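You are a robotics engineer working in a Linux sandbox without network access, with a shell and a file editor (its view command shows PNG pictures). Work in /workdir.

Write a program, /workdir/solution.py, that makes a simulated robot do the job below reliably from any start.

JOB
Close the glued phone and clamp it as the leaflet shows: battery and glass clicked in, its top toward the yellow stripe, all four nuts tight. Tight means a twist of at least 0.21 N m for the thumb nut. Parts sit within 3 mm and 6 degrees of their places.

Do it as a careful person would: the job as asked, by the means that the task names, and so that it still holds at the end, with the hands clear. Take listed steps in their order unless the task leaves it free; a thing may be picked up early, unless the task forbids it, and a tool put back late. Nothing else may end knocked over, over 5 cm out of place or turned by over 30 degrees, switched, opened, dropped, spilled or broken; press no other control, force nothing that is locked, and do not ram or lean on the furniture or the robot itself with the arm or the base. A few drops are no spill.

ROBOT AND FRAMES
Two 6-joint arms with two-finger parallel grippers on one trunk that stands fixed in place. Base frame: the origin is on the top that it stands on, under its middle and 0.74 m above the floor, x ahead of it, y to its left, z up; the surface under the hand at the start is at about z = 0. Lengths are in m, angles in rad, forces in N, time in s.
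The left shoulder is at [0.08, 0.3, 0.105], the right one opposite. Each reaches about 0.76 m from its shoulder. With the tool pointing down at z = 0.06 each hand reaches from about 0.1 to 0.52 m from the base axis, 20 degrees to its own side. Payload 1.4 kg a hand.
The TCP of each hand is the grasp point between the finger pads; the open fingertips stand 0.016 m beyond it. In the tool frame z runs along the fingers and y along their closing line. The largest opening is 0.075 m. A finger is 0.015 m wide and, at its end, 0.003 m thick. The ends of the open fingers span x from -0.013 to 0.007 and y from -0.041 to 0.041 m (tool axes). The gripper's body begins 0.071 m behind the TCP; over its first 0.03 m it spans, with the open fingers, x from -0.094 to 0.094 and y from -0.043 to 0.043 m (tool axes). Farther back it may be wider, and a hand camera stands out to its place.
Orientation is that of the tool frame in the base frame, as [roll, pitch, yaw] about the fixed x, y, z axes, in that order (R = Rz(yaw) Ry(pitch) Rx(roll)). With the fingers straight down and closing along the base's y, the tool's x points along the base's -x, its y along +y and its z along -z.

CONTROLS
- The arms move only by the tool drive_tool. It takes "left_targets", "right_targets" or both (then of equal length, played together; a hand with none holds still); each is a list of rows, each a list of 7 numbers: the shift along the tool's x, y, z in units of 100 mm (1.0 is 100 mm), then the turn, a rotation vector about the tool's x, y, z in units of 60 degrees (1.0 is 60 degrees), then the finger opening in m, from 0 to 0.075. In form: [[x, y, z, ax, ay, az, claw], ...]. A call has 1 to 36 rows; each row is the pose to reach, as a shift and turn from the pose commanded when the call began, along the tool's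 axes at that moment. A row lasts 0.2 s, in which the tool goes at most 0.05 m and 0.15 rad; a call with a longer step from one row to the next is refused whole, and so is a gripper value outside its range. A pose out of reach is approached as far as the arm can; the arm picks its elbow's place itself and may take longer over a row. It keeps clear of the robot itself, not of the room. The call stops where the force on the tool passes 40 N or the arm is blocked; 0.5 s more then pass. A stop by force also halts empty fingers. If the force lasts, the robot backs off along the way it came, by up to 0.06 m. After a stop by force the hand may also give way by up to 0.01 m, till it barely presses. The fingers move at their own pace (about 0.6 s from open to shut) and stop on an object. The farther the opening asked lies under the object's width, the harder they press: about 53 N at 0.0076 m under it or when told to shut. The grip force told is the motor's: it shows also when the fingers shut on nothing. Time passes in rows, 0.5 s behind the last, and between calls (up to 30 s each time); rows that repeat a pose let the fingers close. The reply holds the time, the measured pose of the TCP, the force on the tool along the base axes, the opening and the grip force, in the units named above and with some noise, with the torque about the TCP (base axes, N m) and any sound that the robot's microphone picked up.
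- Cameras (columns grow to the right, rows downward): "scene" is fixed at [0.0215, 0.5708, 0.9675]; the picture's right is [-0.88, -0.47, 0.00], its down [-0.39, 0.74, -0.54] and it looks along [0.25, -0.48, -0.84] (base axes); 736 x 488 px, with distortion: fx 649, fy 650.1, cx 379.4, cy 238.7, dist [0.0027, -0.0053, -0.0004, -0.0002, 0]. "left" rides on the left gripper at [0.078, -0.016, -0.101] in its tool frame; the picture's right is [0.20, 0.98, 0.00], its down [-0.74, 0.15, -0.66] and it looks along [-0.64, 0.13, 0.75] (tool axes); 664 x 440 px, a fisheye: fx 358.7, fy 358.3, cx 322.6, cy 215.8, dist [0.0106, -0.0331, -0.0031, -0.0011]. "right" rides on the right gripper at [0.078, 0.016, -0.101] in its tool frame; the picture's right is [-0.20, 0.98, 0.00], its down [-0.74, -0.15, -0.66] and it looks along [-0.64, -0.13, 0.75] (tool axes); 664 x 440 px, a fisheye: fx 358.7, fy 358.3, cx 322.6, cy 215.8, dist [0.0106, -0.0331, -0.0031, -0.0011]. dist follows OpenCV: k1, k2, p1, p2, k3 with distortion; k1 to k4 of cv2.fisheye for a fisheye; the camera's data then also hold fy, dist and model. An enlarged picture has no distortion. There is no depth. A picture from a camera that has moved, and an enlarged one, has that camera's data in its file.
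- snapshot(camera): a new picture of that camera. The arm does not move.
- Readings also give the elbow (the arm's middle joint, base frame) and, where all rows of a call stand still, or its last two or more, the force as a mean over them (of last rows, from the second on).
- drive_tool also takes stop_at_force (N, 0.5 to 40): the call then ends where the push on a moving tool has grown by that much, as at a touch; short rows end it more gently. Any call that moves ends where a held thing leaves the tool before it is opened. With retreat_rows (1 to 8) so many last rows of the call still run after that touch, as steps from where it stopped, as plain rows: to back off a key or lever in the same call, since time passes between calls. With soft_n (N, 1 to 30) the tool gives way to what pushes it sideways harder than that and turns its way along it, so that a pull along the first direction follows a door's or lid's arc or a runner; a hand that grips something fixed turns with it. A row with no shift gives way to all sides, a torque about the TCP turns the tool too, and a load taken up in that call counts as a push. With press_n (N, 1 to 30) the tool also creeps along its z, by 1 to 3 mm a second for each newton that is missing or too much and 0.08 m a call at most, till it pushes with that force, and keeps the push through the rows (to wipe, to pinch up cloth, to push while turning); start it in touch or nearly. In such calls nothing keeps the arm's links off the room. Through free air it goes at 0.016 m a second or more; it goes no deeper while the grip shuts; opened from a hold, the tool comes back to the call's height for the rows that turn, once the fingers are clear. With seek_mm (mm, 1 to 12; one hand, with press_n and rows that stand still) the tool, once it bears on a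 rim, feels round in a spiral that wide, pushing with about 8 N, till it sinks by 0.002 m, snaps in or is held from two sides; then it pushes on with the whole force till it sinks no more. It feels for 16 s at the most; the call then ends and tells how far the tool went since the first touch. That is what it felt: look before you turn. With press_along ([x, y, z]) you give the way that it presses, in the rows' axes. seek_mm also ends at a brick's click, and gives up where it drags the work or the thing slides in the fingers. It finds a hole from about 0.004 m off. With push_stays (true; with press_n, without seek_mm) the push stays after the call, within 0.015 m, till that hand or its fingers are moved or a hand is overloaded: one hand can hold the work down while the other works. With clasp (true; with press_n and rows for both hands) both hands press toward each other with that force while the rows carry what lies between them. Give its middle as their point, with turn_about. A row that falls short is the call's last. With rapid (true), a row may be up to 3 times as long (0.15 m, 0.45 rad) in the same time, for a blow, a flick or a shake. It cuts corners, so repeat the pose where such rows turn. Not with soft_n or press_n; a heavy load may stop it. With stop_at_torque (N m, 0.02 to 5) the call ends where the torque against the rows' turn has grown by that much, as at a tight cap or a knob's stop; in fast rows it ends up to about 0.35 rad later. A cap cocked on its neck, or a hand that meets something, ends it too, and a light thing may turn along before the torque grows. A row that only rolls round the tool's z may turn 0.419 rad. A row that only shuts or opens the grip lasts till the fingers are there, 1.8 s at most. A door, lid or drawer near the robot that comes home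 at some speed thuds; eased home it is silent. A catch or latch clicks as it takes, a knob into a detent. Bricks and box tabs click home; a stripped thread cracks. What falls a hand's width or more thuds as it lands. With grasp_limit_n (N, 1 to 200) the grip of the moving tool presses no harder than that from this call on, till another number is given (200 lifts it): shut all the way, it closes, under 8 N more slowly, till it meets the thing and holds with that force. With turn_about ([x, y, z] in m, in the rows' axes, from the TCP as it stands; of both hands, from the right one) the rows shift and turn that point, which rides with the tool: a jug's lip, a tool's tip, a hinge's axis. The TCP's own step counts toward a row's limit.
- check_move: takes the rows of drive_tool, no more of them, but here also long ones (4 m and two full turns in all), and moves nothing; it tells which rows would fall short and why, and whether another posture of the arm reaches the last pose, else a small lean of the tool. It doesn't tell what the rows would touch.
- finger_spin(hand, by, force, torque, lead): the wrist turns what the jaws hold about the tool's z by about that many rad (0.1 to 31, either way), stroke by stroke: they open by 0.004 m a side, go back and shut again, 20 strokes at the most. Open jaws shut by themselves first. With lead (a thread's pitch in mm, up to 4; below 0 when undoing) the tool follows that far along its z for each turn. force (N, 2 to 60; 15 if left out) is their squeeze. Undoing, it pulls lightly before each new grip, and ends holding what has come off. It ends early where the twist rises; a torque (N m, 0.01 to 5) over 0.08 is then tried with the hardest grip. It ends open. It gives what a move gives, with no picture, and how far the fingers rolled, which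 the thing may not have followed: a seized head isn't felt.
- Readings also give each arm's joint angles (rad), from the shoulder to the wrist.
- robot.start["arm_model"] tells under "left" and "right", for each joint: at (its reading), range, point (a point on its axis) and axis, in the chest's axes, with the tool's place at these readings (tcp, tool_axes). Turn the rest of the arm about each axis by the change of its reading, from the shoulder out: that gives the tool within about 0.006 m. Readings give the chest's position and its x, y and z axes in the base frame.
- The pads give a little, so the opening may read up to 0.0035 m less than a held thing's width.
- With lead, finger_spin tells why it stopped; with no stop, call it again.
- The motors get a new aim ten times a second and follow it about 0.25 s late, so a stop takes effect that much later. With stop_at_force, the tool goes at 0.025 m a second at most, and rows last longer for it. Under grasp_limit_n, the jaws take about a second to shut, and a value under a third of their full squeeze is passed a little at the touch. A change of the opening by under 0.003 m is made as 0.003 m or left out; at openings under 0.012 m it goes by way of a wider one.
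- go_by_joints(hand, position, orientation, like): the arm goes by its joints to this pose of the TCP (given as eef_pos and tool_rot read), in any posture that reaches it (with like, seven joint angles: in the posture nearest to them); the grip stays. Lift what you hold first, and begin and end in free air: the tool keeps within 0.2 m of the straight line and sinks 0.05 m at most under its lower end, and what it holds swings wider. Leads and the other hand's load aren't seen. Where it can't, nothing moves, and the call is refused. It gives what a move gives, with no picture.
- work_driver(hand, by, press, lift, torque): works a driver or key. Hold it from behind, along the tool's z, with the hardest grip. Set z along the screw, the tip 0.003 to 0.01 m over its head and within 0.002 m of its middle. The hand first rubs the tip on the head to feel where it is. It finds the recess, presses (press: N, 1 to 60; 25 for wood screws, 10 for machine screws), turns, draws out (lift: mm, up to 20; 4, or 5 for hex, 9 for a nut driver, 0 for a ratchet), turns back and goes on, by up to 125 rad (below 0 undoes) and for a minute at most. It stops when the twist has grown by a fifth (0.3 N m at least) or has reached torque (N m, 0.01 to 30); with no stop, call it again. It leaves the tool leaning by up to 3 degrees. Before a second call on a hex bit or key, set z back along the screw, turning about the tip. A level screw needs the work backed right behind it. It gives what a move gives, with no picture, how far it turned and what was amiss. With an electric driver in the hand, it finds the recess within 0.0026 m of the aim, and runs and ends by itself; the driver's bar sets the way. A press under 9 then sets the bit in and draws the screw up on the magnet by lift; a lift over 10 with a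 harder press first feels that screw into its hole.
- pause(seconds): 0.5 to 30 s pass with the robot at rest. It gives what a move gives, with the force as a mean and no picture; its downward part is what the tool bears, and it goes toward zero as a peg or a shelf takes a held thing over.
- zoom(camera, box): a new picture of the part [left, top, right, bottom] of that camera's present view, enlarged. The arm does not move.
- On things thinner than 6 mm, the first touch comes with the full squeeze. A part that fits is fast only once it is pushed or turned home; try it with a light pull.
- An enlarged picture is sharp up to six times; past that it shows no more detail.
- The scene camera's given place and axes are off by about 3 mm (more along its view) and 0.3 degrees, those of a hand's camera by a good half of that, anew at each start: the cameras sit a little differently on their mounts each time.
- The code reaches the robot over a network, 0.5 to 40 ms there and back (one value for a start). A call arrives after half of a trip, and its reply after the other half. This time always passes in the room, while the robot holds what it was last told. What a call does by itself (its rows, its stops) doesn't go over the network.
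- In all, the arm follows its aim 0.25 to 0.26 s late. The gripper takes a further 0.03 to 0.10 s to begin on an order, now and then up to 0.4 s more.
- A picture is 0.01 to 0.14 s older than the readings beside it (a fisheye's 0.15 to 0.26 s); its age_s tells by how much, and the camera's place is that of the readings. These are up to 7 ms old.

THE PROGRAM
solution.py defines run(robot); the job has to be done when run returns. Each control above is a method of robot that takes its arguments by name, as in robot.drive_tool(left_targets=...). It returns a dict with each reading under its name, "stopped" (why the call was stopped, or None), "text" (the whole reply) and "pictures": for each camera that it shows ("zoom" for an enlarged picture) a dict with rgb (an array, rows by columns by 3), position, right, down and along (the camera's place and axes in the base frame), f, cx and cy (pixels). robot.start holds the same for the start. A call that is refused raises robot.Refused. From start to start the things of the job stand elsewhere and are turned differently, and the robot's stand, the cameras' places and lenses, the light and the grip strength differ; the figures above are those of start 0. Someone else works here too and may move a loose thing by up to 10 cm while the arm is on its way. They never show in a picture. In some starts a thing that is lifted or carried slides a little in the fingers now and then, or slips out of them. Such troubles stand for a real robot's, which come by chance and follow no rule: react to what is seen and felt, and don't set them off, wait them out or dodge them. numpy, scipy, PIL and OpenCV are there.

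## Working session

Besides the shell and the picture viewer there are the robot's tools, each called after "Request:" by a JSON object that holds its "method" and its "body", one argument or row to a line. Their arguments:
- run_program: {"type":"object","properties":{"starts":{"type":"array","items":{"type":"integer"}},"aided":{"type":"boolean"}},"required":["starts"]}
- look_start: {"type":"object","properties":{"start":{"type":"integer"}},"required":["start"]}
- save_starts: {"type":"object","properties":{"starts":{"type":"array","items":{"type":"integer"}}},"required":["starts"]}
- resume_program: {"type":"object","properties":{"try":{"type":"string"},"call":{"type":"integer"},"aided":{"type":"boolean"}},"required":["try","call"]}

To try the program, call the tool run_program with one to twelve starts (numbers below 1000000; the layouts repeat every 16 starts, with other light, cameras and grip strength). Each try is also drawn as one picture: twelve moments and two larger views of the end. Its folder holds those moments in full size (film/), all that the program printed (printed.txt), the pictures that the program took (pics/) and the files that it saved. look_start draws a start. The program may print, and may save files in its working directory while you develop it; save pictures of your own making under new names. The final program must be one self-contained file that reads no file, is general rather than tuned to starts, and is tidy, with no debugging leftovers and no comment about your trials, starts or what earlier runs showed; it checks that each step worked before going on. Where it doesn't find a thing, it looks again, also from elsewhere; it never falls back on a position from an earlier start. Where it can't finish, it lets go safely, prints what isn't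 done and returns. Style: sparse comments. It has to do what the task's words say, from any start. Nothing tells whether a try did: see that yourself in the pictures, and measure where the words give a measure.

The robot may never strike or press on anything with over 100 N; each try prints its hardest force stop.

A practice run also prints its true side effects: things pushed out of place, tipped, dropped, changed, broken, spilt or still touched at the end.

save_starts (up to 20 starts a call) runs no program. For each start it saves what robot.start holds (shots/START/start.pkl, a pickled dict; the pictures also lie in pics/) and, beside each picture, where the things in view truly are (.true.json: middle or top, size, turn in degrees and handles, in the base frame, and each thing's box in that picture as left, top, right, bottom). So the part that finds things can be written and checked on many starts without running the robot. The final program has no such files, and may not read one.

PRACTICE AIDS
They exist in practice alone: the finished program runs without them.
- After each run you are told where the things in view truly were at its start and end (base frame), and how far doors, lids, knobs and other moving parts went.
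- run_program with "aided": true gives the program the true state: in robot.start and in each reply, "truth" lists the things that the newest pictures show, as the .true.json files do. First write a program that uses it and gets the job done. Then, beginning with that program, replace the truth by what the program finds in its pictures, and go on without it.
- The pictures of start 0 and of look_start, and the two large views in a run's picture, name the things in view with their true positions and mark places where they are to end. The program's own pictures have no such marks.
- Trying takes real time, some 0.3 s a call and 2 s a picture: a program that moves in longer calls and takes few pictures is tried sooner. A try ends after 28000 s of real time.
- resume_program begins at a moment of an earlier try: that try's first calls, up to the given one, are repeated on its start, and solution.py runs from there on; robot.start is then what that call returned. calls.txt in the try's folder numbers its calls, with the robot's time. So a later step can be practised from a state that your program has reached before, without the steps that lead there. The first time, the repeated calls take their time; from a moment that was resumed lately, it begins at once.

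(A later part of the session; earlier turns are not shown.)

Request:
{"method": "run_program", "body": {
  "starts": [0,1],
  "aided": true
}}

```text
start 0: the program ran to its end; ended at 42 s after 54 calls; force stops 0; side effects: none; picture: runs/004_start0/film.png
truly, at the start (base frame, m): clamp base middle [0.376, 0.03, 0.03], turned -90.0 degrees; end cradle middle [0.496, 0.082, 0.011], turned 13.0 degrees; end cradle middle [0.222, 0.094, 0.011], turned -105.0 degrees; stop sleeve middle [0.36, 0.38, 0.014], turned 50.0 degrees; stop sleeve middle [0.472, 0.464, 0.014], turned 61.0 degrees; stop sleeve middle [0.255, -0.178, 0.014], turned -89.0 degrees; stop sleeve middle [0.178, -0.176, 0.014], turned 157.0 degrees; clamp bar middle [0.601, 0.401, 0.005], turned -67.0 degrees; clamp bar middle [0.368, -0.428, 0.005], turned -69.0 degrees; glued phone middle [0.408, 0.26, 0.016], turned -88.0 degrees; pressure pad middle [0.516, -0.329, 0.013], turned -178.0 degrees; thumb nut middle [0.201, 0.297, 0.008], turned 78.0 degrees; thumb nut middle [0.152, -0.008, 0.008], turned 117.0 degrees; thumb nut middle [0.484, -0.071, 0.008], turned -132.0 degrees; thumb nut middle [0.259, -0.104, 0.008], turned -29.0 degrees; slim battery pack middle [0.396, -0.199, 0.014], turned -92.0 degrees
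truly, at the end (base frame, m): clamp base middle [0.376, 0.03, 0.03], turned -90.0 degrees; end cradle middle [0.496, 0.082, 0.011], turned 13.0 degrees; end cradle middle [0.222, 0.094, 0.011], turned -105.0 degrees; stop sleeve middle [0.36, 0.38, 0.014], turned 50.0 degrees; stop sleeve middle [0.472, 0.464, 0.014], turned 61.0 degrees; stop sleeve middle [0.255, -0.178, 0.014], turned -89.0 degrees; stop sleeve middle [0.178, -0.176, 0.014], turned 157.0 degrees; clamp bar middle [0.601, 0.401, 0.005], turned -67.0 degrees; clamp bar middle [0.368, -0.428, 0.005], turned -69.0 degrees; glued phone middle [0.408, 0.26, 0.016], turned -88.0 degrees; pressure pad middle [0.516, -0.329, 0.013], turned -178.0 degrees; thumb nut middle [0.201, 0.297, 0.008], turned 78.0 degrees; thumb nut middle [0.152, -0.008, 0.008], turned 117.0 degrees; thumb nut middle [0.484, -0.071, 0.008], turned -132.0 degrees; thumb nut middle [0.259, -0.104, 0.008], turned -29.0 degrees; slim battery pack middle [0.396, -0.199, 0.014], turned -92.0 degrees
.005, 0.435, 0.0, 1.332, 1.395, 1.564, 0.005] [-1.1, -0.2, 0.6]
drive_tool 0.61 [] 28.3 [0.3952, 0.297, 0.1146] [-3.135, -0.015, 3.142] [0.005, 0.435, 0.0, 1.339, 1.386, 1.564, 0.003] [0.5, 0.1, 0.8]
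drive_tool 0.57 [] 29.0 [0.3951, 0.2969, 0.1139] [-3.135, -0.015, 3.142] [0.005, 0.435, 0.0, 1.342, 1.382, 1.564, 0.005] [0.5, -0.3, 0.3]
drive_tool 0.61 [] 29.8 [0.3954, 0.297, 0.1131] [-3.135, -0.015, 3.142] [0.005, 0.435, 0.0, 1.344, 1.379, 1.564, 0.005] [0.2, 0.1, 0.8]
drive_tool 0.7 [] 30.5 [0.3956, 0.297, 0.1127] [-3.135, -0.015, 3.142] [0.005, 0.435, 0.0, 1.346, 1.377, 1.564, 0.005] [0.1, 0.7, 0.7]
drive_tool 0.68 [] 31.3 [0.3957, 0.2969, 0.1114] [-3.135, -0.015, 3.142] [0.005, 0.435, 0.0, 1.351, 1.372, 1.564, 0.005] [0.6, 0.7, 0.8]
drive_tool 1.31 [] 32.0 [0.3949, 0.2967, 0.1103] [-3.135, -0.017, 3.142] [0.005, 0.435, 0.0, 1.356, 1.368, 1.564, 0.005] [0.2, 1.1, 0.9]
drive_tool 0.61 [] 32.8 [0.395, 0.2967, 0.1103] [-3.135, -0.017, 3.142] [0.005, 0.435, 0.0, 1.356, 1.368, 1.564, 0.005] [0.0, -0.5, -0.2]
drive_tool 0.64 [] 33.5 [0.3949, 0.2967, 0.1103] [-3.135, -0.019, 3.141] [0.005, 0.435, 0.0, 1.356, 1.37, 1.564, 0.005] [-0.7, 0.5, -0.3]
drive_tool 0.64 [] 34.2 [0.3944, 0.2966, 0.1105] [-3.135, -0.021, 3.141] [0.005, 0.435, 0.0, 1.356, 1.372, 1.564, 0.005] [-0.4, 0.2, 0.0]
drive_tool 0.6 [] 35.0 [0.3944, 0.2967, 0.1105] [-3.135, -0.021, 3.141] [0.005, 0.435, 0.0, 1.356, 1.372, 1.564, 0.005] [-0.5, 0.7, -0.9]
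drive_tool 0.74 [] 35.7 [0.3934, 0.2963, 0.1112] [-3.135, -0.025, 3.141] [0.007, 0.435, 0.0, 1.354, 1.377, 1.564, 0.007] [-1.4, 0.0, -1.3]
drive_tool 0.58 [] 36.5 [0.394, 0.2963, 0.1127] [-3.134, -0.021, 3.141] [0.007, 0.435, 0.0, 1.347, 1.382, 1.564, 0.007] [0.7, 0.2, 0.0]
drive_tool 1.29 [] 37.2 [0.3933, 0.2964, 0.1129] [-3.134, -0.024, 3.141] [0.007, 0.435, 0.0, 1.346, 1.386, 1.564, 0.007] [-1.2, 0.6, -0.9]
drive_tool 0.66 [] 37.9 [0.3941, 0.2963, 0.1151] [-3.134, -0.021, 3.141] [0.007, 0.435, 0.0, 1.335, 1.393, 1.564, 0.007] [-3.5, 0.7, -1.0]
snapshot 1.32 ['left'] None None None None None
taken
zoom 1.25 ['zoom'] None None None None None
2.35 times; it has an f, cx and cy of its own {'position': array([0.3189, 0.2805, 0.2182]), 'right': array([-0.2031,  0.9792, -0.0015]), 'down': array([0.7516, 0.1569, 0.6407]), 'along': array([ 0.6276,  0.129 , -0.7678]), 'f': 843.5, 'cx': 311.1, 'cy': 410.6, 'age_s': 0.2}
drive_tool 3.67 [] 42.4 [0.3947, 0.2964, 0.1493] [-3.135, -0.017, 3.141] [0.007, 0.45, 0.0, 1.178, 1.531, 1.564, 0.007] [-1.0, -0.1, -0.7]

start 1: the program ran to its end; ended at 41 s after 54 calls; force stops 0; side effects: none; picture: runs/004_start1/film.png
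truly, at the start (base frame, m): clamp base middle [0.39, -0.139, 0.03], turned 9.0 degrees; end cradle middle [0.183, 0.253, 0.011], turned -154.0 degrees; end cradle middle [0.175, -0.378, 0.011], turned -64.0 degrees; stop sleeve middle [0.126, -0.134, 0.014], turned 135.0 degrees; stop sleeve middle [0.315, 0.357, 0.014], turned -106.0 degrees; stop sleeve middle [0.21, -0.219, 0.014], turned 19.0 degrees; stop sleeve middle [0.223, -0.49, 0.014], turned 20.0 degrees; clamp bar middle [0.429, 0.275, 0.005], turned -119.0 degrees; clamp bar middle [0.293, -0.438, 0.005], turned 22.0 degrees; glued phone middle [0.308, 0.063, 0.016], turned -79.0 degrees; pressure pad middle [0.495, -0.511, 0.013], turned -146.0 degrees; thumb nut middle [0.195, -0.139, 0.008], turned 101.0 degrees; thumb nut middle [0.181, 0.057, 0.008], turned -110.0 degrees; thumb nut middle [0.274, -0.292, 0.008], turned -163.0 degrees; thumb nut middle [0.146, -0.208, 0.008], turned 109.0 degrees; slim battery pack middle [0.403, -0.354, 0.014], turned -90.0 degrees
truly, at the end (base frame, m): clamp base middle [0.39, -0.139, 0.03], turned 9.0 degrees; end cradle middle [0.183, 0.253, 0.011], turned -154.0 degrees; end cradle middle [0.175, -0.378, 0.011], turned -64.0 degrees; stop sleeve middle [0.126, -0.134, 0.014], turned 135.0 degrees; stop sleeve middle [0.315, 0.357, 0.014], turned -106.0 degrees; stop sleeve middle [0.21, -0.219, 0.014], turned 19.0 degrees; stop sleeve middle [0.223, -0.49, 0.014], turned 20.0 degrees; clamp bar middle [0.429, 0.275, 0.005], turned -119.0 degrees; clamp bar middle [0.293, -0.438, 0.005], turned 22.0 degrees; glued phone middle [0.308, 0.063, 0.016], turned -79.0 degrees; pressure pad middle [0.495, -0.511, 0.013], turned -146.0 degrees; thumb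 nut middle [0.195, -0.139, 0.008], turned 101.0 degrees; thumb nut middle [0.181, 0.057, 0.008], turned -110.0 degrees; thumb nut middle [0.274, -0.292, 0.008], turned -163.0 degrees; thumb nut middle [0.146, -0.208, 0.008], turned 109.0 degrees; slim battery pack middle [0.403, -0.354, 0.014], turned -90.0 degrees
.003, 0.431, 0.0, 1.339, 1.377, 1.567, 0.003] [0.2, 0.7, 0.6]
drive_tool 0.67 [] 27.5 [0.3973, 0.2981, 0.115] [-3.138, -0.003, -3.14] [0.003, 0.431, 0.0, 1.339, 1.375, 1.567, 0.003] [0.2, -0.2, 1.8]
drive_tool 0.57 [] 28.2 [0.3968, 0.2977, 0.1141] [-3.138, -0.007, -3.14] [0.003, 0.431, 0.0, 1.344, 1.374, 1.567, 0.005] [0.2, 0.2, -0.3]
drive_tool 0.66 [] 28.9 [0.3969, 0.2978, 0.1131] [-3.138, -0.007, -3.14] [0.003, 0.431, 0.0, 1.347, 1.368, 1.567, 0.005] [0.4, 1.3, 1.4]
drive_tool 0.66 [] 29.6 [0.3967, 0.2979, 0.1111] [-3.138, -0.007, -3.14] [0.003, 0.431, 0.0, 1.354, 1.363, 1.567, 0.005] [-0.2, 0.0, 0.8]
drive_tool 0.65 [] 30.4 [0.3971, 0.2977, 0.1102] [-3.138, -0.007, -3.14] [0.003, 0.431, 0.0, 1.358, 1.358, 1.567, 0.005] [1.0, 0.6, 1.3]
drive_tool 1.35 [] 31.1 [0.3972, 0.2977, 0.1097] [-3.138, -0.005, -3.14] [0.003, 0.431, 0.0, 1.361, 1.356, 1.567, 0.005] [-0.1, 0.1, 1.0]
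drive_tool 0.64 [] 31.8 [0.3971, 0.2977, 0.1097] [-3.138, -0.007, -3.14] [0.003, 0.431, 0.0, 1.361, 1.356, 1.567, 0.005] [-0.8, 0.8, 0.6]
drive_tool 0.65 [] 32.5 [0.397, 0.2977, 0.1097] [-3.138, -0.007, -3.14] [0.003, 0.431, 0.0, 1.361, 1.356, 1.567, 0.005] [-0.1, 1.1, 0.0]
drive_tool 0.66 [] 33.2 [0.3968, 0.2977, 0.1098] [-3.138, -0.007, -3.14] [0.005, 0.431, 0.0, 1.36, 1.358, 1.567, 0.005] [-0.5, 0.7, 0.8]
drive_tool 0.59 [] 33.9 [0.3963, 0.2972, 0.11] [-3.138, -0.01, -3.14] [0.005, 0.431, 0.0, 1.36, 1.36, 1.567, 0.007] [-3.6, 0.5, -1.8]
drive_tool 0.63 [] 34.7 [0.3959, 0.2973, 0.1102] [-3.138, -0.01, -3.14] [0.005, 0.431, 0.0, 1.36, 1.361, 1.567, 0.007] [-1.3, -0.6, -1.4]
drive_tool 0.55 [] 35.4 [0.3956, 0.2969, 0.1113] [-3.138, -0.012, -3.14] [0.007, 0.431, 0.0, 1.356, 1.367, 1.567, 0.009] [-1.5, 0.7, -1.7]
drive_tool 1.27 [] 36.1 [0.3964, 0.2967, 0.1133] [-3.138, -0.009, -3.14] [0.007, 0.431, 0.0, 1.346, 1.374, 1.567, 0.009] [-2.3, -0.2, -0.6]
drive_tool 0.7 [] 36.8 [0.3963, 0.2968, 0.1144] [-3.138, -0.009, -3.14] [0.007, 0.431, 0.0, 1.342, 1.377, 1.567, 0.009] [-2.0, 0.2, -0.2]
snapshot 1.35 ['left'] None None None None None
taken
zoom 1.26 ['zoom'] None None None None None
2.35 times; it has an f, cx and cy of its own {'position': array([0.3199, 0.2811, 0.2161]), 'right': array([-0.204 ,  0.9789, -0.001 ]), 'down': array([0.7451, 0.1559, 0.6484]), 'along': array([ 0.635 ,  0.1315, -0.7613]), 'f': 843.5, 'cx': 311.1, 'cy': 410.6, 'age_s': 0.192}
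drive_tool 3.8 [] 41.4 [0.3974, 0.2972, 0.1515] [-3.138, -0.003, -3.139] [0.005, 0.449, 0.0, 1.168, 1.527, 1.567, 0.009] [0.4, 0.3, 1.0]
```

```bash
cd /workdir; cat runs/004_start0/printed.txt; head -5 runs/004_start0/calls.txt
```

```text
drive_tool 0.67 [] 0.8 [0.395, 0.2955, 0.1152] [-3.134, -0.024, 3.141] [0.009, 0.44, 0.0, 1.328, 1.396, 1.564, 0.009] [0.7, -0.2, -0.2]
t: 0.8
left_eef_pos: [0.395, 0.2955, 0.1152]
left_tool_rot: [-3.134, -0.024, 3.141]
left_wrist_force: [0.7, -0.2, -0.2]
left_mean force: [0.06, 0.09, 0.32]
left_wrist_torque: [-0.01, -0.03, -0.01]
left_opening: 0.0749
left_finger_force: 0.1
left_joint angles: [0.009, 0.44, 0.0, 1.328, 1.396, 1.564, 0.009]
left_elbow: [0.1931, 0.2992, 0.344]
right_eef_pos: [0.3977, -0.2954, 0.12]
right_tool_rot: [3.135, -0.027, 3.14]
right_wrist_force: [0.0, 0.1, -0.4]
right_mean force: [0.47, 0.4, 0.02]
right_wrist_torque: [0.06, 0.04, 0.01]
right_opening: 0.0749
right_finger_force: 0.0
right_joint angles: [0.009, 0.456, 0.0, 1.286, 1.424, 1.564, 0.01]
right_elbow: [0.1958, -0.2989, 0.3421]
left joints allow a turn about the tool's z of: [2.094, -2.094]
chest position: [-0.0001, 0.0, 0.1051]
chest axes: [[1.0, 0.0, 0.0], [0.0, 1.0, 0.0], [0.0, 0.0, 1.0]]
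dict_keys(['stopped', 'text', 't', 'left_eef_pos', 'left_tool_rot', 'left_wrist_force', 'left_mean force', 'left_wrist_torque', 'left_opening', 'left_finger_force', 'left_joint angles', 'left_elbow', 'right_eef_pos', 'right_tool_rot', 'right_wrist_force', 'right_mean force', 'right_wrist_torque', 'right_opening', 'right_finger_force', 'right_joint angles', 'right_elbow', "left joints allow a turn about the tool's z of", 'chest position', 'chest axes', 'truth', 'pictures'])
check_move 0.25 [] None None None None None
left hand would fall short: row 1, 2, 3 (row 1: joint 4 at its end (1 is at the shoulder); short by 0.047 m and 0.0 rad; no clear posture reaches the last pose from here)
pause 1.17 [] 2.3 [0.395, 0.2955, 0.1152] [-3.134, -0.024, 3.141] [0.009, 0.44, 0.0, 1.328, 1.396, 1.564, 0.009] [-0.1, -0.4, 0.6]
t: 2.3
left_eef_pos: [0.395, 0.2955, 0.1152]
left_tool_rot: [-3.134, -0.024, 3.141]
left_wrist_force: [-0.1, -0.4, 0.6]
left_mean force: [-0.03, -0.06, 0.0]
left_wrist_torque: [0.04, 0.01, -0.02]
left_opening: 0.0749
left_finger_force: 0.1
left_joint angles: [0.009, 0.44, 0.0, 1.328, 1.396, 1.564, 0.009]
left_elbow: [0.1931, 0.2992, 0.344]
right_eef_pos: [0.3977, -0.2955, 0.12]
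right_tool_rot: [3.135, -0.027, 3.14]
right_wrist_force: [-0.4, 0.1, 0.4]
right_mean force: [-0.06, 0.17, 0.05]
right_wrist_torque: [-0.02, -0.02, 0.04]
right_opening: 0.0749
right_finger_force: 0.1
right_joint angles: [0.009, 0.456, 0.0, 1.286, 1.424, 1.564, 0.01]
right_elbow: [0.1958, -0.2989, 0.3421]
chest position: [-0.0001, 0.0, 0.1051]
chest axes: [[1.0, 0.0, 0.0], [0.0, 1.0, 0.0], [0.0, 0.0, 1.0]]
drive_tool 0.68 [] 3.1 [0.3948, 0.2947, 0.1153] [-3.134, -0.023, 3.14] [0.01, 0.44, 0.0, 1.328, 1.396, 1.564, 0.009] [2.7, 0.5, 0.9]
drive_tool 0.68 [] 3.8 [0.3946, 0.2956, 0.1154] [-3.134, -0.024, 3.141] [0.009, 0.44, 0.0, 1.328, 1.396, 1.564, 0.009] [2.1, -1.0, 1.3]
drive_tool 0.67 [] 4.5 [0.3935, 0.2953, 0.1141] [-3.135, -0.03, -3.141] [0.01, 0.44, 0.0, 1.335, 1.395, 1.564, 0.009] [2.4, 0.2, 0.8]
drive_tool 0.65 [] 5.3 [0.3922, 0.2954, 0.1131] [-3.134, -0.033, 3.141] [0.009, 0.44, 0.0, 1.342, 1.395, 1.564, 0.009] [2.3, 0.3, 0.3]
drive_tool 1.42 [] 6.0 [0.3909, 0.2957, 0.1126] [-3.135, -0.035, 3.141] [0.009, 0.435, 0.0, 1.349, 1.393, 1.564, 0.009] [3.0, -0.6, 1.4]
drive_tool 0.58 [] 6.8 [0.3902, 0.2956, 0.1132] [-3.135, -0.035, 3.141] [0.009, 0.431, 0.0, 1.353, 1.393, 1.564, 0.009] [2.3, -1.0, 0.1]
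drive_tool 0.56 [] 7.5 [0.3889, 0.2957, 0.1129] [-3.135, -0.035, 3.141] [0.009, 0.426, 0.0, 1.361, 1.389, 1.564, 0.009] [2.5, 0.1, 0.7]
drive_tool 0.65 [] 8.3 [0.3886, 0.2953, 0.1134] [-3.134, -0.033, 3.14] [0.01, 0.424, 0.0, 1.361, 1.389, 1.564, 0.009] [2.1, 0.3, 0.3]
drive_tool 0.58 [] 9.0 [0.3887, 0.2957, 0.1133] [-3.134, -0.033, 3.142] [0.009, 0.424, 0.0, 1.361, 1.389, 1.564, 0.009] [2.5, -0.3, 0.8]
drive_tool 0.66 [] 9.8 [0.3887, 0.2956, 0.1134] [-3.134, -0.033, 3.142] [0.009, 0.424, 0.0, 1.361, 1.389, 1.564, 0.009] [1.9, 0.9, 0.1]
drive_tool 0.59 [] 10.5 [0.3887, 0.2955, 0.1134] [-3.134, -0.033, 3.142] [0.009, 0.424, 0.0, 1.361, 1.389, 1.564, 0.009] [0.9, 0.3, -1.0]
drive_tool 1.23 [] 11.2 [0.3888, 0.2954, 0.1134] [-3.134, -0.033, 3.142] [0.009, 0.426, 0.0, 1.36, 1.389, 1.564, 0.009] [-1.1, 0.1, -1.4]
drive_tool 0.62 [] 12.0 [0.3902, 0.295, 0.1142] [-3.135, -0.03, 3.14] [0.01, 0.426, 0.0, 1.356, 1.389, 1.564, 0.009] [-3.1, -0.2, -0.9]
drive_tool 0.64 [] 12.7 [0.3917, 0.2948, 0.1154] [-3.134, -0.023, 3.14] [0.01, 0.426, 0.0, 1.349, 1.389, 1.564, 0.009] [-1.4, 0.3, -0.4]
drive_tool 0.65 [] 13.5 [0.3918, 0.2952, 0.1154] [-3.134, -0.023, 3.141] [0.01, 0.426, 0.0, 1.347, 1.391, 1.564, 0.009] [-1.6, 0.7, -0.3]
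drive_tool 0.63 [] 14.2 [0.3933, 0.2955, 0.1153] [-3.135, -0.021, -3.141] [0.009, 0.431, 0.0, 1.34, 1.391, 1.564, 0.009] [-2.4, -0.9, -0.2]
drive_tool 0.67 [] 14.9 [0.3939, 0.2956, 0.1164] [-3.135, -0.019, -3.141] [0.009, 0.431, 0.0, 1.335, 1.395, 1.564, 0.009] [-3.1, 0.4, -0.6]
drive_tool 0.66 [] 15.7 [0.3939, 0.2956, 0.1164] [-3.135, -0.019, -3.141] [0.009, 0.431, 0.0, 1.335, 1.395, 1.564, 0.009] [-2.9, -0.4, -1.1]
drive_tool 1.37 [] 16.4 [0.394, 0.2961, 0.1166] [-3.135, -0.019, -3.141] [0.007, 0.431, 0.0, 1.335, 1.395, 1.564, 0.007] [-1.3, -0.2, -0.3]
drive_tool 0.6 [] 17.2 [0.3941, 0.2972, 0.1168] [-3.135, -0.019, -3.14] [0.003, 0.431, 0.0, 1.335, 1.395, 1.564, 0.005] [-1.8, -0.2, -0.9]
drive_tool 0.65 [] 17.9 [0.394, 0.2985, 0.1165] [-3.135, -0.019, -3.14] [0.002, 0.431, 0.0, 1.335, 1.395, 1.564, 0.003] [-1.1, 0.1, -0.3]
drive_tool 0.64 [] 18.6 [0.394, 0.2995, 0.1167] [-3.135, -0.019, -3.14] [-0.002, 0.431, 0.0, 1.333, 1.395, 1.564, 0.0] [-1.7, -0.2, -1.0]
drive_tool 0.72 [] 19.4 [0.3943, 0.3008, 0.1167] [-3.135, -0.018, -3.14] [-0.005, 0.431, 0.0, 1.335, 1.393, 1.564, -0.003] [-1.2, -0.1, -1.2]
drive_tool 0.58 [] 20.1 [0.3942, 0.301, 0.1165] [-3.135, -0.021, -3.14] [-0.005, 0.433, 0.0, 1.333, 1.395, 1.564, -0.003] [-2.5, -1.0, -1.7]
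drive_tool 0.64 [] 20.9 [0.3943, 0.301, 0.1165] [-3.135, -0.019, -3.14] [-0.005, 0.433, 0.0, 1.333, 1.395, 1.564, -0.003] [-2.1, -0.9, -0.6]
drive_tool 1.27 [] 21.6 [0.3943, 0.3008, 0.1165] [-3.135, -0.019, -3.14] [-0.005, 0.433, 0.0, 1.333, 1.395, 1.564, -0.003] [-1.5, -0.7, -0.3]
drive_tool 0.62 [] 22.4 [0.3943, 0.3, 0.1166] [-3.135, -0.019, -3.141] [-0.003, 0.433, 0.0, 1.333, 1.395, 1.564, -0.003] [-1.3, -0.6, -0.9]
drive_tool 0.66 [] 23.1 [0.3943, 0.2996, 0.1166] [-3.135, -0.019, -3.141] [-0.002, 0.435, 0.0, 1.333, 1.395, 1.564, -0.003] [-0.7, 0.3, -0.3]
drive_tool 0.64 [] 23.8 [0.3944, 0.2995, 0.1163] [-3.134, -0.019, 3.14] [-0.002, 0.435, 0.0, 1.333, 1.395, 1.564, -0.003] [-1.5, -0.8, -0.5]
drive_tool 1.03 [] 24.6 [0.3945, 0.2991, 0.1163] [-3.134, -0.019, -3.141] [0.0, 0.435, 0.0, 1.332, 1.395, 1.564, -0.002] [-1.8, -0.8, -0.6]
drive_tool 0.68 [] 25.3 [0.3945, 0.298, 0.1164] [-3.134, -0.019, -3.141] [0.002, 0.435, 0.0, 1.332, 1.395, 1.564, 0.002] [-1.2, -0.2, -0.5]
drive_tool 0.6 [] 26.1 [0.3943, 0.2969, 0.1166] [-3.134, -0.019, -3.141] [0.005, 0.435, 0.0, 1.33, 1.396, 1.564, 0.003] [-2.4, 0.1, -1.6]
drive_tool 1.31 [] 26.8 [0.3944, 0.2968, 0.1165] [-3.134, -0.019, -3.141] [0.005, 0.435, 0.0, 1.332, 1.395, 1.564, 0.005] [-0.1, 0.3, 0.1]
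drive_tool 0.71 [] 27.6 [0.3946, 0.2968, 0.1164] [-3.135, -0.017, 3.142] [0.005, 0.435, 0.0, 1.332, 1.395, 1.564, 0.005] [-1.1, -0.2, 0.6]
drive_tool 0.61 [] 28.3 [0.3952, 0.297, 0.1146] [-3.135, -0.015, 3.142] [0.005, 0.435, 0.0, 1.339, 1.386, 1.564, 0.003] [0.5, 0.1, 0.8]
drive_tool 0.57 [] 29.0 [0.3951, 0.2969, 0.1139] [-3.135, -0.015, 3.142] [0.005, 0.435, 0.0, 1.342, 1.382, 1.564, 0.005] [0.5, -0.3, 0.3]
drive_tool 0.61 [] 29.8 [0.3954, 0.297, 0.1131] [-3.135, -0.015, 3.142] [0.005, 0.435, 0.0, 1.344, 1.379, 1.564, 0.005] [0.2, 0.1, 0.8]
drive_tool 0.7 [] 30.5 [0.3956, 0.297, 0.1127] [-3.135, -0.015, 3.142] [0.005, 0.435, 0.0, 1.346, 1.377, 1.564, 0.005] [0.1, 0.7, 0.7]
drive_tool 0.68 [] 31.3 [0.3957, 0.2969, 0.1114] [-3.135, -0.015, 3.142] [0.005, 0.435, 0.0, 1.351, 1.372, 1.564, 0.005] [0.6, 0.7, 0.8]
drive_tool 1.31 [] 32.0 [0.3949, 0.2967, 0.1103] [-3.135, -0.017, 3.142] [0.005, 0.435, 0.0, 1.356, 1.368, 1.564, 0.005] [0.2, 1.1, 0.9]
drive_tool 0.61 [] 32.8 [0.395, 0.2967, 0.1103] [-3.135, -0.017, 3.142] [0.005, 0.435, 0.0, 1.356, 1.368, 1.564, 0.005] [0.0, -0.5, -0.2]
drive_tool 0.64 [] 33.5 [0.3949, 0.2967, 0.1103] [-3.135, -0.019, 3.141] [0.005, 0.435, 0.0, 1.356, 1.37, 1.564, 0.005] [-0.7, 0.5, -0.3]
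drive_tool 0.64 [] 34.2 [0.3944, 0.2966, 0.1105] [-3.135, -0.021, 3.141] [0.005, 0.435, 0.0, 1.356, 1.372, 1.564, 0.005] [-0.4, 0.2, 0.0]
drive_tool 0.6 [] 35.0 [0.3944, 0.2967, 0.1105] [-3.135, -0.021, 3.141] [0.005, 0.435, 0.0, 1.356, 1.372, 1.564, 0.005] [-0.5, 0.7, -0.9]
drive_tool 0.74 [] 35.7 [0.3934, 0.2963, 0.1112] [-3.135, -0.025, 3.141] [0.007, 0.435, 0.0, 1.354, 1.377, 1.564, 0.007] [-1.4, 0.0, -1.3]
drive_tool 0.58 [] 36.5 [0.394, 0.2963, 0.1127] [-3.134, -0.021, 3.141] [0.007, 0.435, 0.0, 1.347, 1.382, 1.564, 0.007] [0.7, 0.2, 0.0]
drive_tool 1.29 [] 37.2 [0.3933, 0.2964, 0.1129] [-3.134, -0.024, 3.141] [0.007, 0.435, 0.0, 1.346, 1.386, 1.564, 0.007] [-1.2, 0.6, -0.9]
drive_tool 0.66 [] 37.9 [0.3941, 0.2963, 0.1151] [-3.134, -0.021, 3.141] [0.007, 0.435, 0.0, 1.335, 1.393, 1.564, 0.007] [-3.5, 0.7, -1.0]
snapshot 1.32 ['left'] None None None None None
taken
zoom 1.25 ['zoom'] None None None None None
2.35 times; it has an f, cx and cy of its own {'position': array([0.3189, 0.2805, 0.2182]), 'right': array([-0.2031,  0.9792, -0.0015]), 'down': array([0.7516, 0.1569, 0.6407]), 'along': array([ 0.6276,  0.129 , -0.7678]), 'f': 843.5, 'cx': 311.1, 'cy': 410.6, 'age_s': 0.2}
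drive_tool 3.67 [] 42.4 [0.3947, 0.2964, 0.1493] [-3.135, -0.017, 3.141] [0.007, 0.45, 0.0, 1.178, 1.531, 1.564, 0.007] [-1.0, -0.1, -0.7]
1 0.8 s drive_tool
2 0.8 s check_move
3 2.3 s pause
4 3.1 s drive_tool
5 3.8 s drive_tool
```

```bash
mkdir -p /workdir/src /workdir/dev; cd /workdir; cat > src/a_geom.py <<'E'
import cv2
import numpy as np
from scipy.spatial.transform import Rotation

MM = 0.001
DEG = np.pi / 180
UP = np.array([0.0, 0.0, 1.0])


# ---------------------------------------------------------------- geometry

def pose(R=None, p=None):
    T = np.eye(4)
    if R is not None:
        T[:3, :3] = R
    if p is not None:
        T[:3, 3] = p
    return T


def shift(x, y, z):
    return pose(p=(x, y, z))


def turn(axis, a):
    i, j = ((1, 2), (2, 0), (0, 1))["xyz".index(axis)]
    T = np.eye(4)
    T[i, i] = T[j, j] = np.cos(a)
    T[j, i] = np.sin(a)
    T[i, j] = -T[j, i]
    return T


def flat(x, y, z, yaw):
    return shift(x, y, z) @ turn("z", yaw)


def inv(T):
    return pose(T[:3, :3].T, -T[:3, :3].T @ T[:3, 3])


def apply(T, pts):
    return np.asarray(pts, float) @ T[:3, :3].T + T[:3, 3]


def rotmat(v):
    return cv2.Rodrigues(np.array(v, float))[0]


def rotvec(R):
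    return Rotation.from_matrix(R[:3, :3]).as_rotvec()


def step(v):
    return pose(rotmat(v[3:]), v[:3])


def unstep(T):
    return np.r_[T[:3, 3], rotvec(T)]


def wrap(a, period=2 * np.pi):
    return (a + period / 2) % period - period / 2


def unit(v):
    return v / (np.linalg.norm(v, axis=-1, keepdims=True) + 1e-12)


def norm(v):
    return float(np.linalg.norm(v))


def yaw_of(T):
    return float(np.arctan2(T[1, 0] - T[0, 1], T[0, 0] + T[1, 1]))


def tilt_of(T):
    return float(np.arccos(np.clip(T[2, 2], -1, 1)))


def raised(T, dz):
    return shift(0, 0, dz) @ T


def blend(A, B, s):
    return pose(A[:3, :3] @ rotmat(s * rotvec(inv(A) @ B)), (1 - s) * A[:3, 3] + s * B[:3, 3])


# ---------------------------------------------------------------- arm kinematics

ROOT = {"left": np.array([0.06, 0.3, 0.1051]), "right": np.array([0.06, -0.3, 0.1051])}
SHOULDER, UPPER, FORE, FORE_BEND, WRIST = 0.02, 0.264, 0.2522, 0.2402, 0.0741
TOOL = shift(0.044, 0, 0.1662)
Q_LOW = np.array([-2.5, -1.53, 0.04, -1.535, -1.53, -2.059])
Q_HIGH = np.array([2.5, 2.05, 3.05, 1.535, 1.53, 2.059])


def links(side, q):
    """Frames at the six joints, then the tool."""
    a = shift(*ROOT[side]) @ turn("z", q[0])
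    b = a @ shift(SHOULDER, 0, 0) @ turn("y", q[1])
    c = b @ shift(0, 0, UPPER) @ turn("y", q[2] - FORE_BEND)
    d = c @ shift(0, 0, FORE) @ turn("y", q[3] + FORE_BEND)
    e = d @ shift(0, 0, WRIST) @ turn("x", q[4])
    f = e @ turn("z", q[5])
    return a, b, c, d, e, f, f @ TOOL


def forward(side, q):
    return links(side, q)[-1]


def inverse(side, T):
    """Joint angles of the elbow-up posture, or None beyond the arm's length."""
    W = T @ inv(TOOL)
    w = W[:3, 3] - ROOT[side]
    az = np.arctan2(w[1], w[0])
    R = turn("z", -az)[:3, :3] @ W[:3, :3]
    pitch = np.arctan2(R[0, 2], R[2, 2]) % (2 * np.pi)
    side_lean = -np.arcsin(np.clip(R[1, 2], -1, 1))
    roll = np.arctan2(R[1, 0], R[1, 1])
    r = np.hypot(w[0], w[1]) - SHOULDER - WRIST * np.sin(pitch)
    h = w[2] - WRIST * np.cos(pitch)
    c = (r * r + h * h - UPPER ** 2 - FORE ** 2) / (2 * UPPER * FORE)
    if abs(c) > 0.995:
        return None
    bend = np.arccos(c)
    lift = np.arctan2(r, h) - np.arctan2(FORE * np.sin(bend), UPPER + FORE * c)
    elbow = bend + FORE_BEND
    return np.array([az, lift, elbow, pitch - lift - elbow, side_lean, roll])


def slack(side, T):
    """Smallest distance of a joint from its limits at this pose, in rad."""
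    q = inverse(side, T)
    return -1.0 if q is None else float(min((q - Q_LOW).min(), (Q_HIGH - q).min()))


def jacobian(side, q):
    """Tool motion (shift, turn; base axes) per joint motion."""
    frames = links(side, q)
    tip = frames[-1][:3, 3]
    axes = np.array([F[:3, k] for F, k in zip(frames, (2, 1, 1, 1, 0, 2))])
    arms = tip - np.array([F[:3, 3] for F in frames[:6]])
    return np.vstack([np.cross(axes, arms).T, axes.T])


def tool_down(p, yaw, tilt=0.0):
    """Tool pose at p: the camera looks toward yaw, the fingers lean that way by tilt."""
    return flat(*p, yaw) @ turn("y", np.pi - tilt)
E
cat > dev/t1.py <<'E'
exec(open('/workdir/src/a_geom.py').read())
import pickle
log=pickle.load(open('/workdir/runs/004_start0/log.pkl','rb'))
for n,k,r,dt in log[:1]+log[-1:]:
  for s in('left','right'):
    T=pose(Rotation.from_euler('xyz',r[s+'_tool_rot']).as_matrix(),r[s+'_eef_pos'])
    q=inverse(s,T); print(q.round(4),r[s+'_joint angles'],abs(forward(s,q)-T).max())
for tilt in (0,3,6,10,20,30):
  print('tilt',tilt)
  for yaw in (0,45,90,115):
    row=[]
    for z in (0.02,0.04,0.06,0.08,0.1,0.12,0.15,0.2):
        ok=[r for r in np.arange(0.0,0.8,0.002) if slack('left',shift(0.06+r,0.3,z)@turn('y',-tilt*DEG)@tool_down((0,0,0),yaw*DEG))>0.0]
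        row.append(f'{min(ok):.2f}-{max(ok):.3f}' if ok else '-')
    print('  yaw',yaw,row)
E
python3 dev/t1.py
```

```text
[-0.0085  0.4414  1.3276  1.3965  0.0078 -0.0079] [0.009, 0.44, 0.0, 1.328, 1.396, 1.564, 0.009] 2.498001805406602e-16
[ 0.0089  0.4573  1.2861  1.4252 -0.0069  0.0105] [0.009, 0.456, 0.0, 1.286, 1.424, 1.564, 0.01] 1.7694179454963432e-16
[-0.0066  0.4499  1.1777  1.5309  0.0067 -0.006 ] [0.007, 0.45, 0.0, 1.178, 1.531, 1.564, 0.007] 2.463307335887066e-16
[ 0.0086  0.4573  1.2861  1.4252 -0.0069  0.0102] [0.009, 0.456, 0.0, 1.286, 1.424, 1.564, 0.01] 5.342948306008566e-16
tilt 0
  yaw 0 ['0.00-0.464', '0.00-0.456', '0.00-0.444', '0.02-0.428', '0.03-0.412', '0.06-0.390', '0.10-0.344', '-']
  yaw 45 ['0.00-0.476', '0.00-0.466', '0.00-0.456', '0.02-0.440', '0.04-0.424', '0.06-0.402', '0.11-0.356', '-']
  yaw 90 ['0.00-0.506', '0.00-0.498', '0.01-0.486', '0.04-0.470', '0.06-0.454', '0.09-0.432', '0.14-0.386', '-']
  yaw 115 ['0.00-0.526', '0.00-0.516', '0.04-0.504', '0.06-0.490', '0.09-0.472', '0.11-0.450', '0.16-0.404', '-']
tilt 3
  yaw 0 ['0.00-0.478', '0.00-0.470', '0.01-0.460', '0.02-0.446', '0.03-0.430', '0.05-0.412', '0.09-0.372', '-']
  yaw 45 ['0.00-0.490', '0.00-0.482', '0.01-0.472', '0.02-0.458', '0.04-0.444', '0.06-0.424', '0.10-0.386', '-']
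  yaw 90 ['0.00-0.522', '0.00-0.514', '0.02-0.502', '0.04-0.490', '0.06-0.474', '0.08-0.456', '0.13-0.418', '-']
  yaw 115 ['0.00-0.540', '0.00-0.532', '0.04-0.522', '0.06-0.510', '0.08-0.494', '0.10-0.476', '0.14-0.438', '-']
tilt 6
  yaw 0 ['0.00-0.490', '0.00-0.484', '0.01-0.474', '0.02-0.464', '0.03-0.450', '0.05-0.432', '0.08-0.398', '0.21-0.274']
  yaw 45 ['0.00-0.504', '0.00-0.496', '0.01-0.488', '0.02-0.476', '0.04-0.462', '0.06-0.446', '0.09-0.412', '0.21-0.294']
  yaw 90 ['0.00-0.534', '0.00-0.528', '0.02-0.518', '0.04-0.508', '0.06-0.494', '0.08-0.478', '0.12-0.446', '0.22-0.340']
  yaw 115 ['0.00-0.554', '0.00-0.548', '0.00-0.538', '0.06-0.528', '0.08-0.514', '0.10-0.498', '0.13-0.466', '0.24-0.368']
tilt 10
  yaw 0 ['0.00-0.508', '0.00-0.500', '0.01-0.492', '0.02-0.484', '0.03-0.472', '0.05-0.458', '0.08-0.428', '0.16-0.348']
  yaw 45 ['0.00-0.520', '0.01-0.514', '0.02-0.506', '0.03-0.496', '0.04-0.484', '0.06-0.470', '0.08-0.442', '0.16-0.364']
  yaw 90 ['0.00-0.552', '0.00-0.544', '0.03-0.538', '0.05-0.528', '0.06-0.518', '0.08-0.504', '0.11-0.478', '0.18-0.406']
  yaw 115 ['0.00-0.572', '0.00-0.564', '0.00-0.558', '0.07-0.550', '0.08-0.538', '0.10-0.526', '0.12-0.500', '0.19-0.432']
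tilt 20
  yaw 0 ['0.02-0.552', '0.02-0.544', '0.02-0.536', '0.03-0.528', '0.03-0.518', '0.04-0.508', '0.06-0.488', '0.11-0.442']
  yaw 45 ['0.02-0.564', '0.03-0.558', '0.04-0.550', '0.04-0.542', '0.05-0.532', '0.06-0.522', '0.07-0.502', '0.12-0.458']
  yaw 90 ['0.00-0.596', '0.00-0.590', '0.05-0.582', '0.06-0.574', '0.07-0.566', '0.08-0.556', '0.10-0.538', '0.13-0.498']
  yaw 115 ['0.02-0.614', '0.02-0.610', '0.07-0.602', '0.08-0.594', '0.09-0.586', '0.10-0.576', '0.11-0.560', '0.15-0.522']
tilt 30
  yaw 0 ['0.05-0.596', '0.05-0.590', '0.05-0.582', '0.05-0.574', '0.05-0.564', '0.05-0.554', '0.05-0.538', '0.08-0.502']
  yaw 45 ['0.05-0.608', '0.06-0.602', '0.06-0.594', '0.07-0.588', '0.07-0.578', '0.07-0.568', '0.08-0.552', '0.10-0.516']
  yaw 90 ['0.03-0.638', '0.03-0.632', '0.08-0.626', '0.08-0.620', '0.09-0.612', '0.10-0.602', '0.11-0.586', '0.12-0.554']
  yaw 115 ['0.05-0.656', '0.05-0.652', '0.09-0.646', '0.10-0.640', '0.11-0.632', '0.11-0.622', '0.12-0.608', '0.13-0.578']
```

```bash
cd /workdir; cat > dev/devlib.py <<'E'
exec(open('/workdir/src/a_geom.py').read())
import pickle, time, json
class Dev:
    def __init__(s,robot):
        s.robot=robot; s.last=robot.start; s.log=[]
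        s.cmd={h:s.read(h) for h in('left','right')}
        s.open={h:0.075 for h in s.cmd}
        s.truth=robot.start.get('truth')
    def read(s,h):
        return pose(Rotation.from_euler('xyz',s.last[h+'_tool_rot']).as_matrix(),s.last[h+'_eef_pos'])
    def call(s,name,**k):
        t=time.time(); r=getattr(s.robot,name)(**k)
        if 't' in r: s.last=r
        s.log.append(dict(name=name,args=k,r=r,dt=time.time()-t,cmd=dict(s.cmd),state={a:b for a,b in s.last.items() if a not in('pictures','truth','text')}))
        if r.get('stopped'): print('STOP',r['stopped'])
        return r
    def rows(s,h,Ts,opening=None,**k):
        if opening is not None: s.open[h]=opening
        for i in range(0,len(Ts),36):
            c=s.cmd[h]
            rows=[list(unstep(inv(c)@T)/np.r_[[.1]*3,[60*DEG]*3])+[s.open[h]] for T in Ts[i:i+36]]
            s.cmd[h]=Ts[i:i+36][-1]
            r=s.call('drive_tool',**{h+'_targets':[[float(x) for x in w] for w in rows]},**k)
            if r['stopped']: s.cmd[h]=s.read(h); break
        return r
    def path(s,h,A,B):
        qa,qb=inverse(h,A),inverse(h,B)
        for n in range(1,100):
            Ts=[forward(h,qa+(qb-qa)*i/n) for i in range(n+1)]
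            d=np.array([unstep(inv(a)@b) for a,b in zip(Ts,Ts[1:])])
            if np.linalg.norm(d[:,:3],axis=1).max()<0.045 and np.linalg.norm(d[:,3:],axis=1).max()<0.14: return Ts[1:]
    def line(s,h,B,v=0.02):
        A=s.cmd[h]; d=unstep(inv(A)@B); n=int(max(norm(d[:3])/v,norm(d[3:])/0.14))+1
        return [blend(A,B,i/n) for i in range(1,n+1)]
    def go(s,h,T,**k):
        return s.rows(h,s.path(h,s.cmd[h],T),**k)
    def snap(s,h): return s.call('snapshot',camera=h)['pictures'][h]
    def zoom(s,h,box): return s.call('zoom',camera=h,box=[int(b) for b in box])['pictures']['zoom']
    def save(s): pickle.dump((s.robot.start,s.log),open('log.pkl','wb'))
def park(h):
    g=1 if h=='left' else -1
    a=g*40*DEG
    return tool_down((0.06+0.22*np.cos(a),g*0.3+0.22*np.sin(a),0.15),a)
E
cat > solution.py <<'E'
exec(open('/workdir/dev/devlib.py').read())
def run(robot):
    d=Dev(robot); rng=np.random.default_rng(1)
    b=[t for t in d.truth if t['name']=='clamp base'][0]; c=np.array(b['centre']); c[2]=0.012
    for h in d.cmd: d.go(h,park(h))
    d.snap('scene')
    for h in d.cmd:
        P=[]
        for it in range(20000):
            az=np.arctan2(*(c-ROOT[h])[1::-1])
            yaw=az+rng.uniform(-110,110)*DEG; z=rng.uniform(0.1,0.17); tilt=rng.uniform(0,1)**2*25*DEG
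            off=rng.uniform(-0.03,0.03); lat=rng.uniform(-0.06,0.06)
            p=c+np.array([np.cos(yaw),np.sin(yaw),0])*off+np.array([-np.sin(yaw),np.cos(yaw),0])*lat; p[2]=z
            T=shift(*p)@turn('z',az)@turn('y',-tilt)@turn('z',-az)@tool_down((0,0,0),yaw)
            if slack(h,T)>0.03 and p[0]<0.42: P.append(T)
            if len(P)==16: break
        P.sort(key=lambda T:inverse(h,T)[5]*(1 if h=='left' else -1))
        print(h,len(P))
        for T in P[::2]+P[::-1][::2]:
            d.go(h,T); d.snap(h)
        d.go(h,park(h))
    d.save()
    print(sum(l['dt'] for l in d.log))
E
```

```text
(no output)
```

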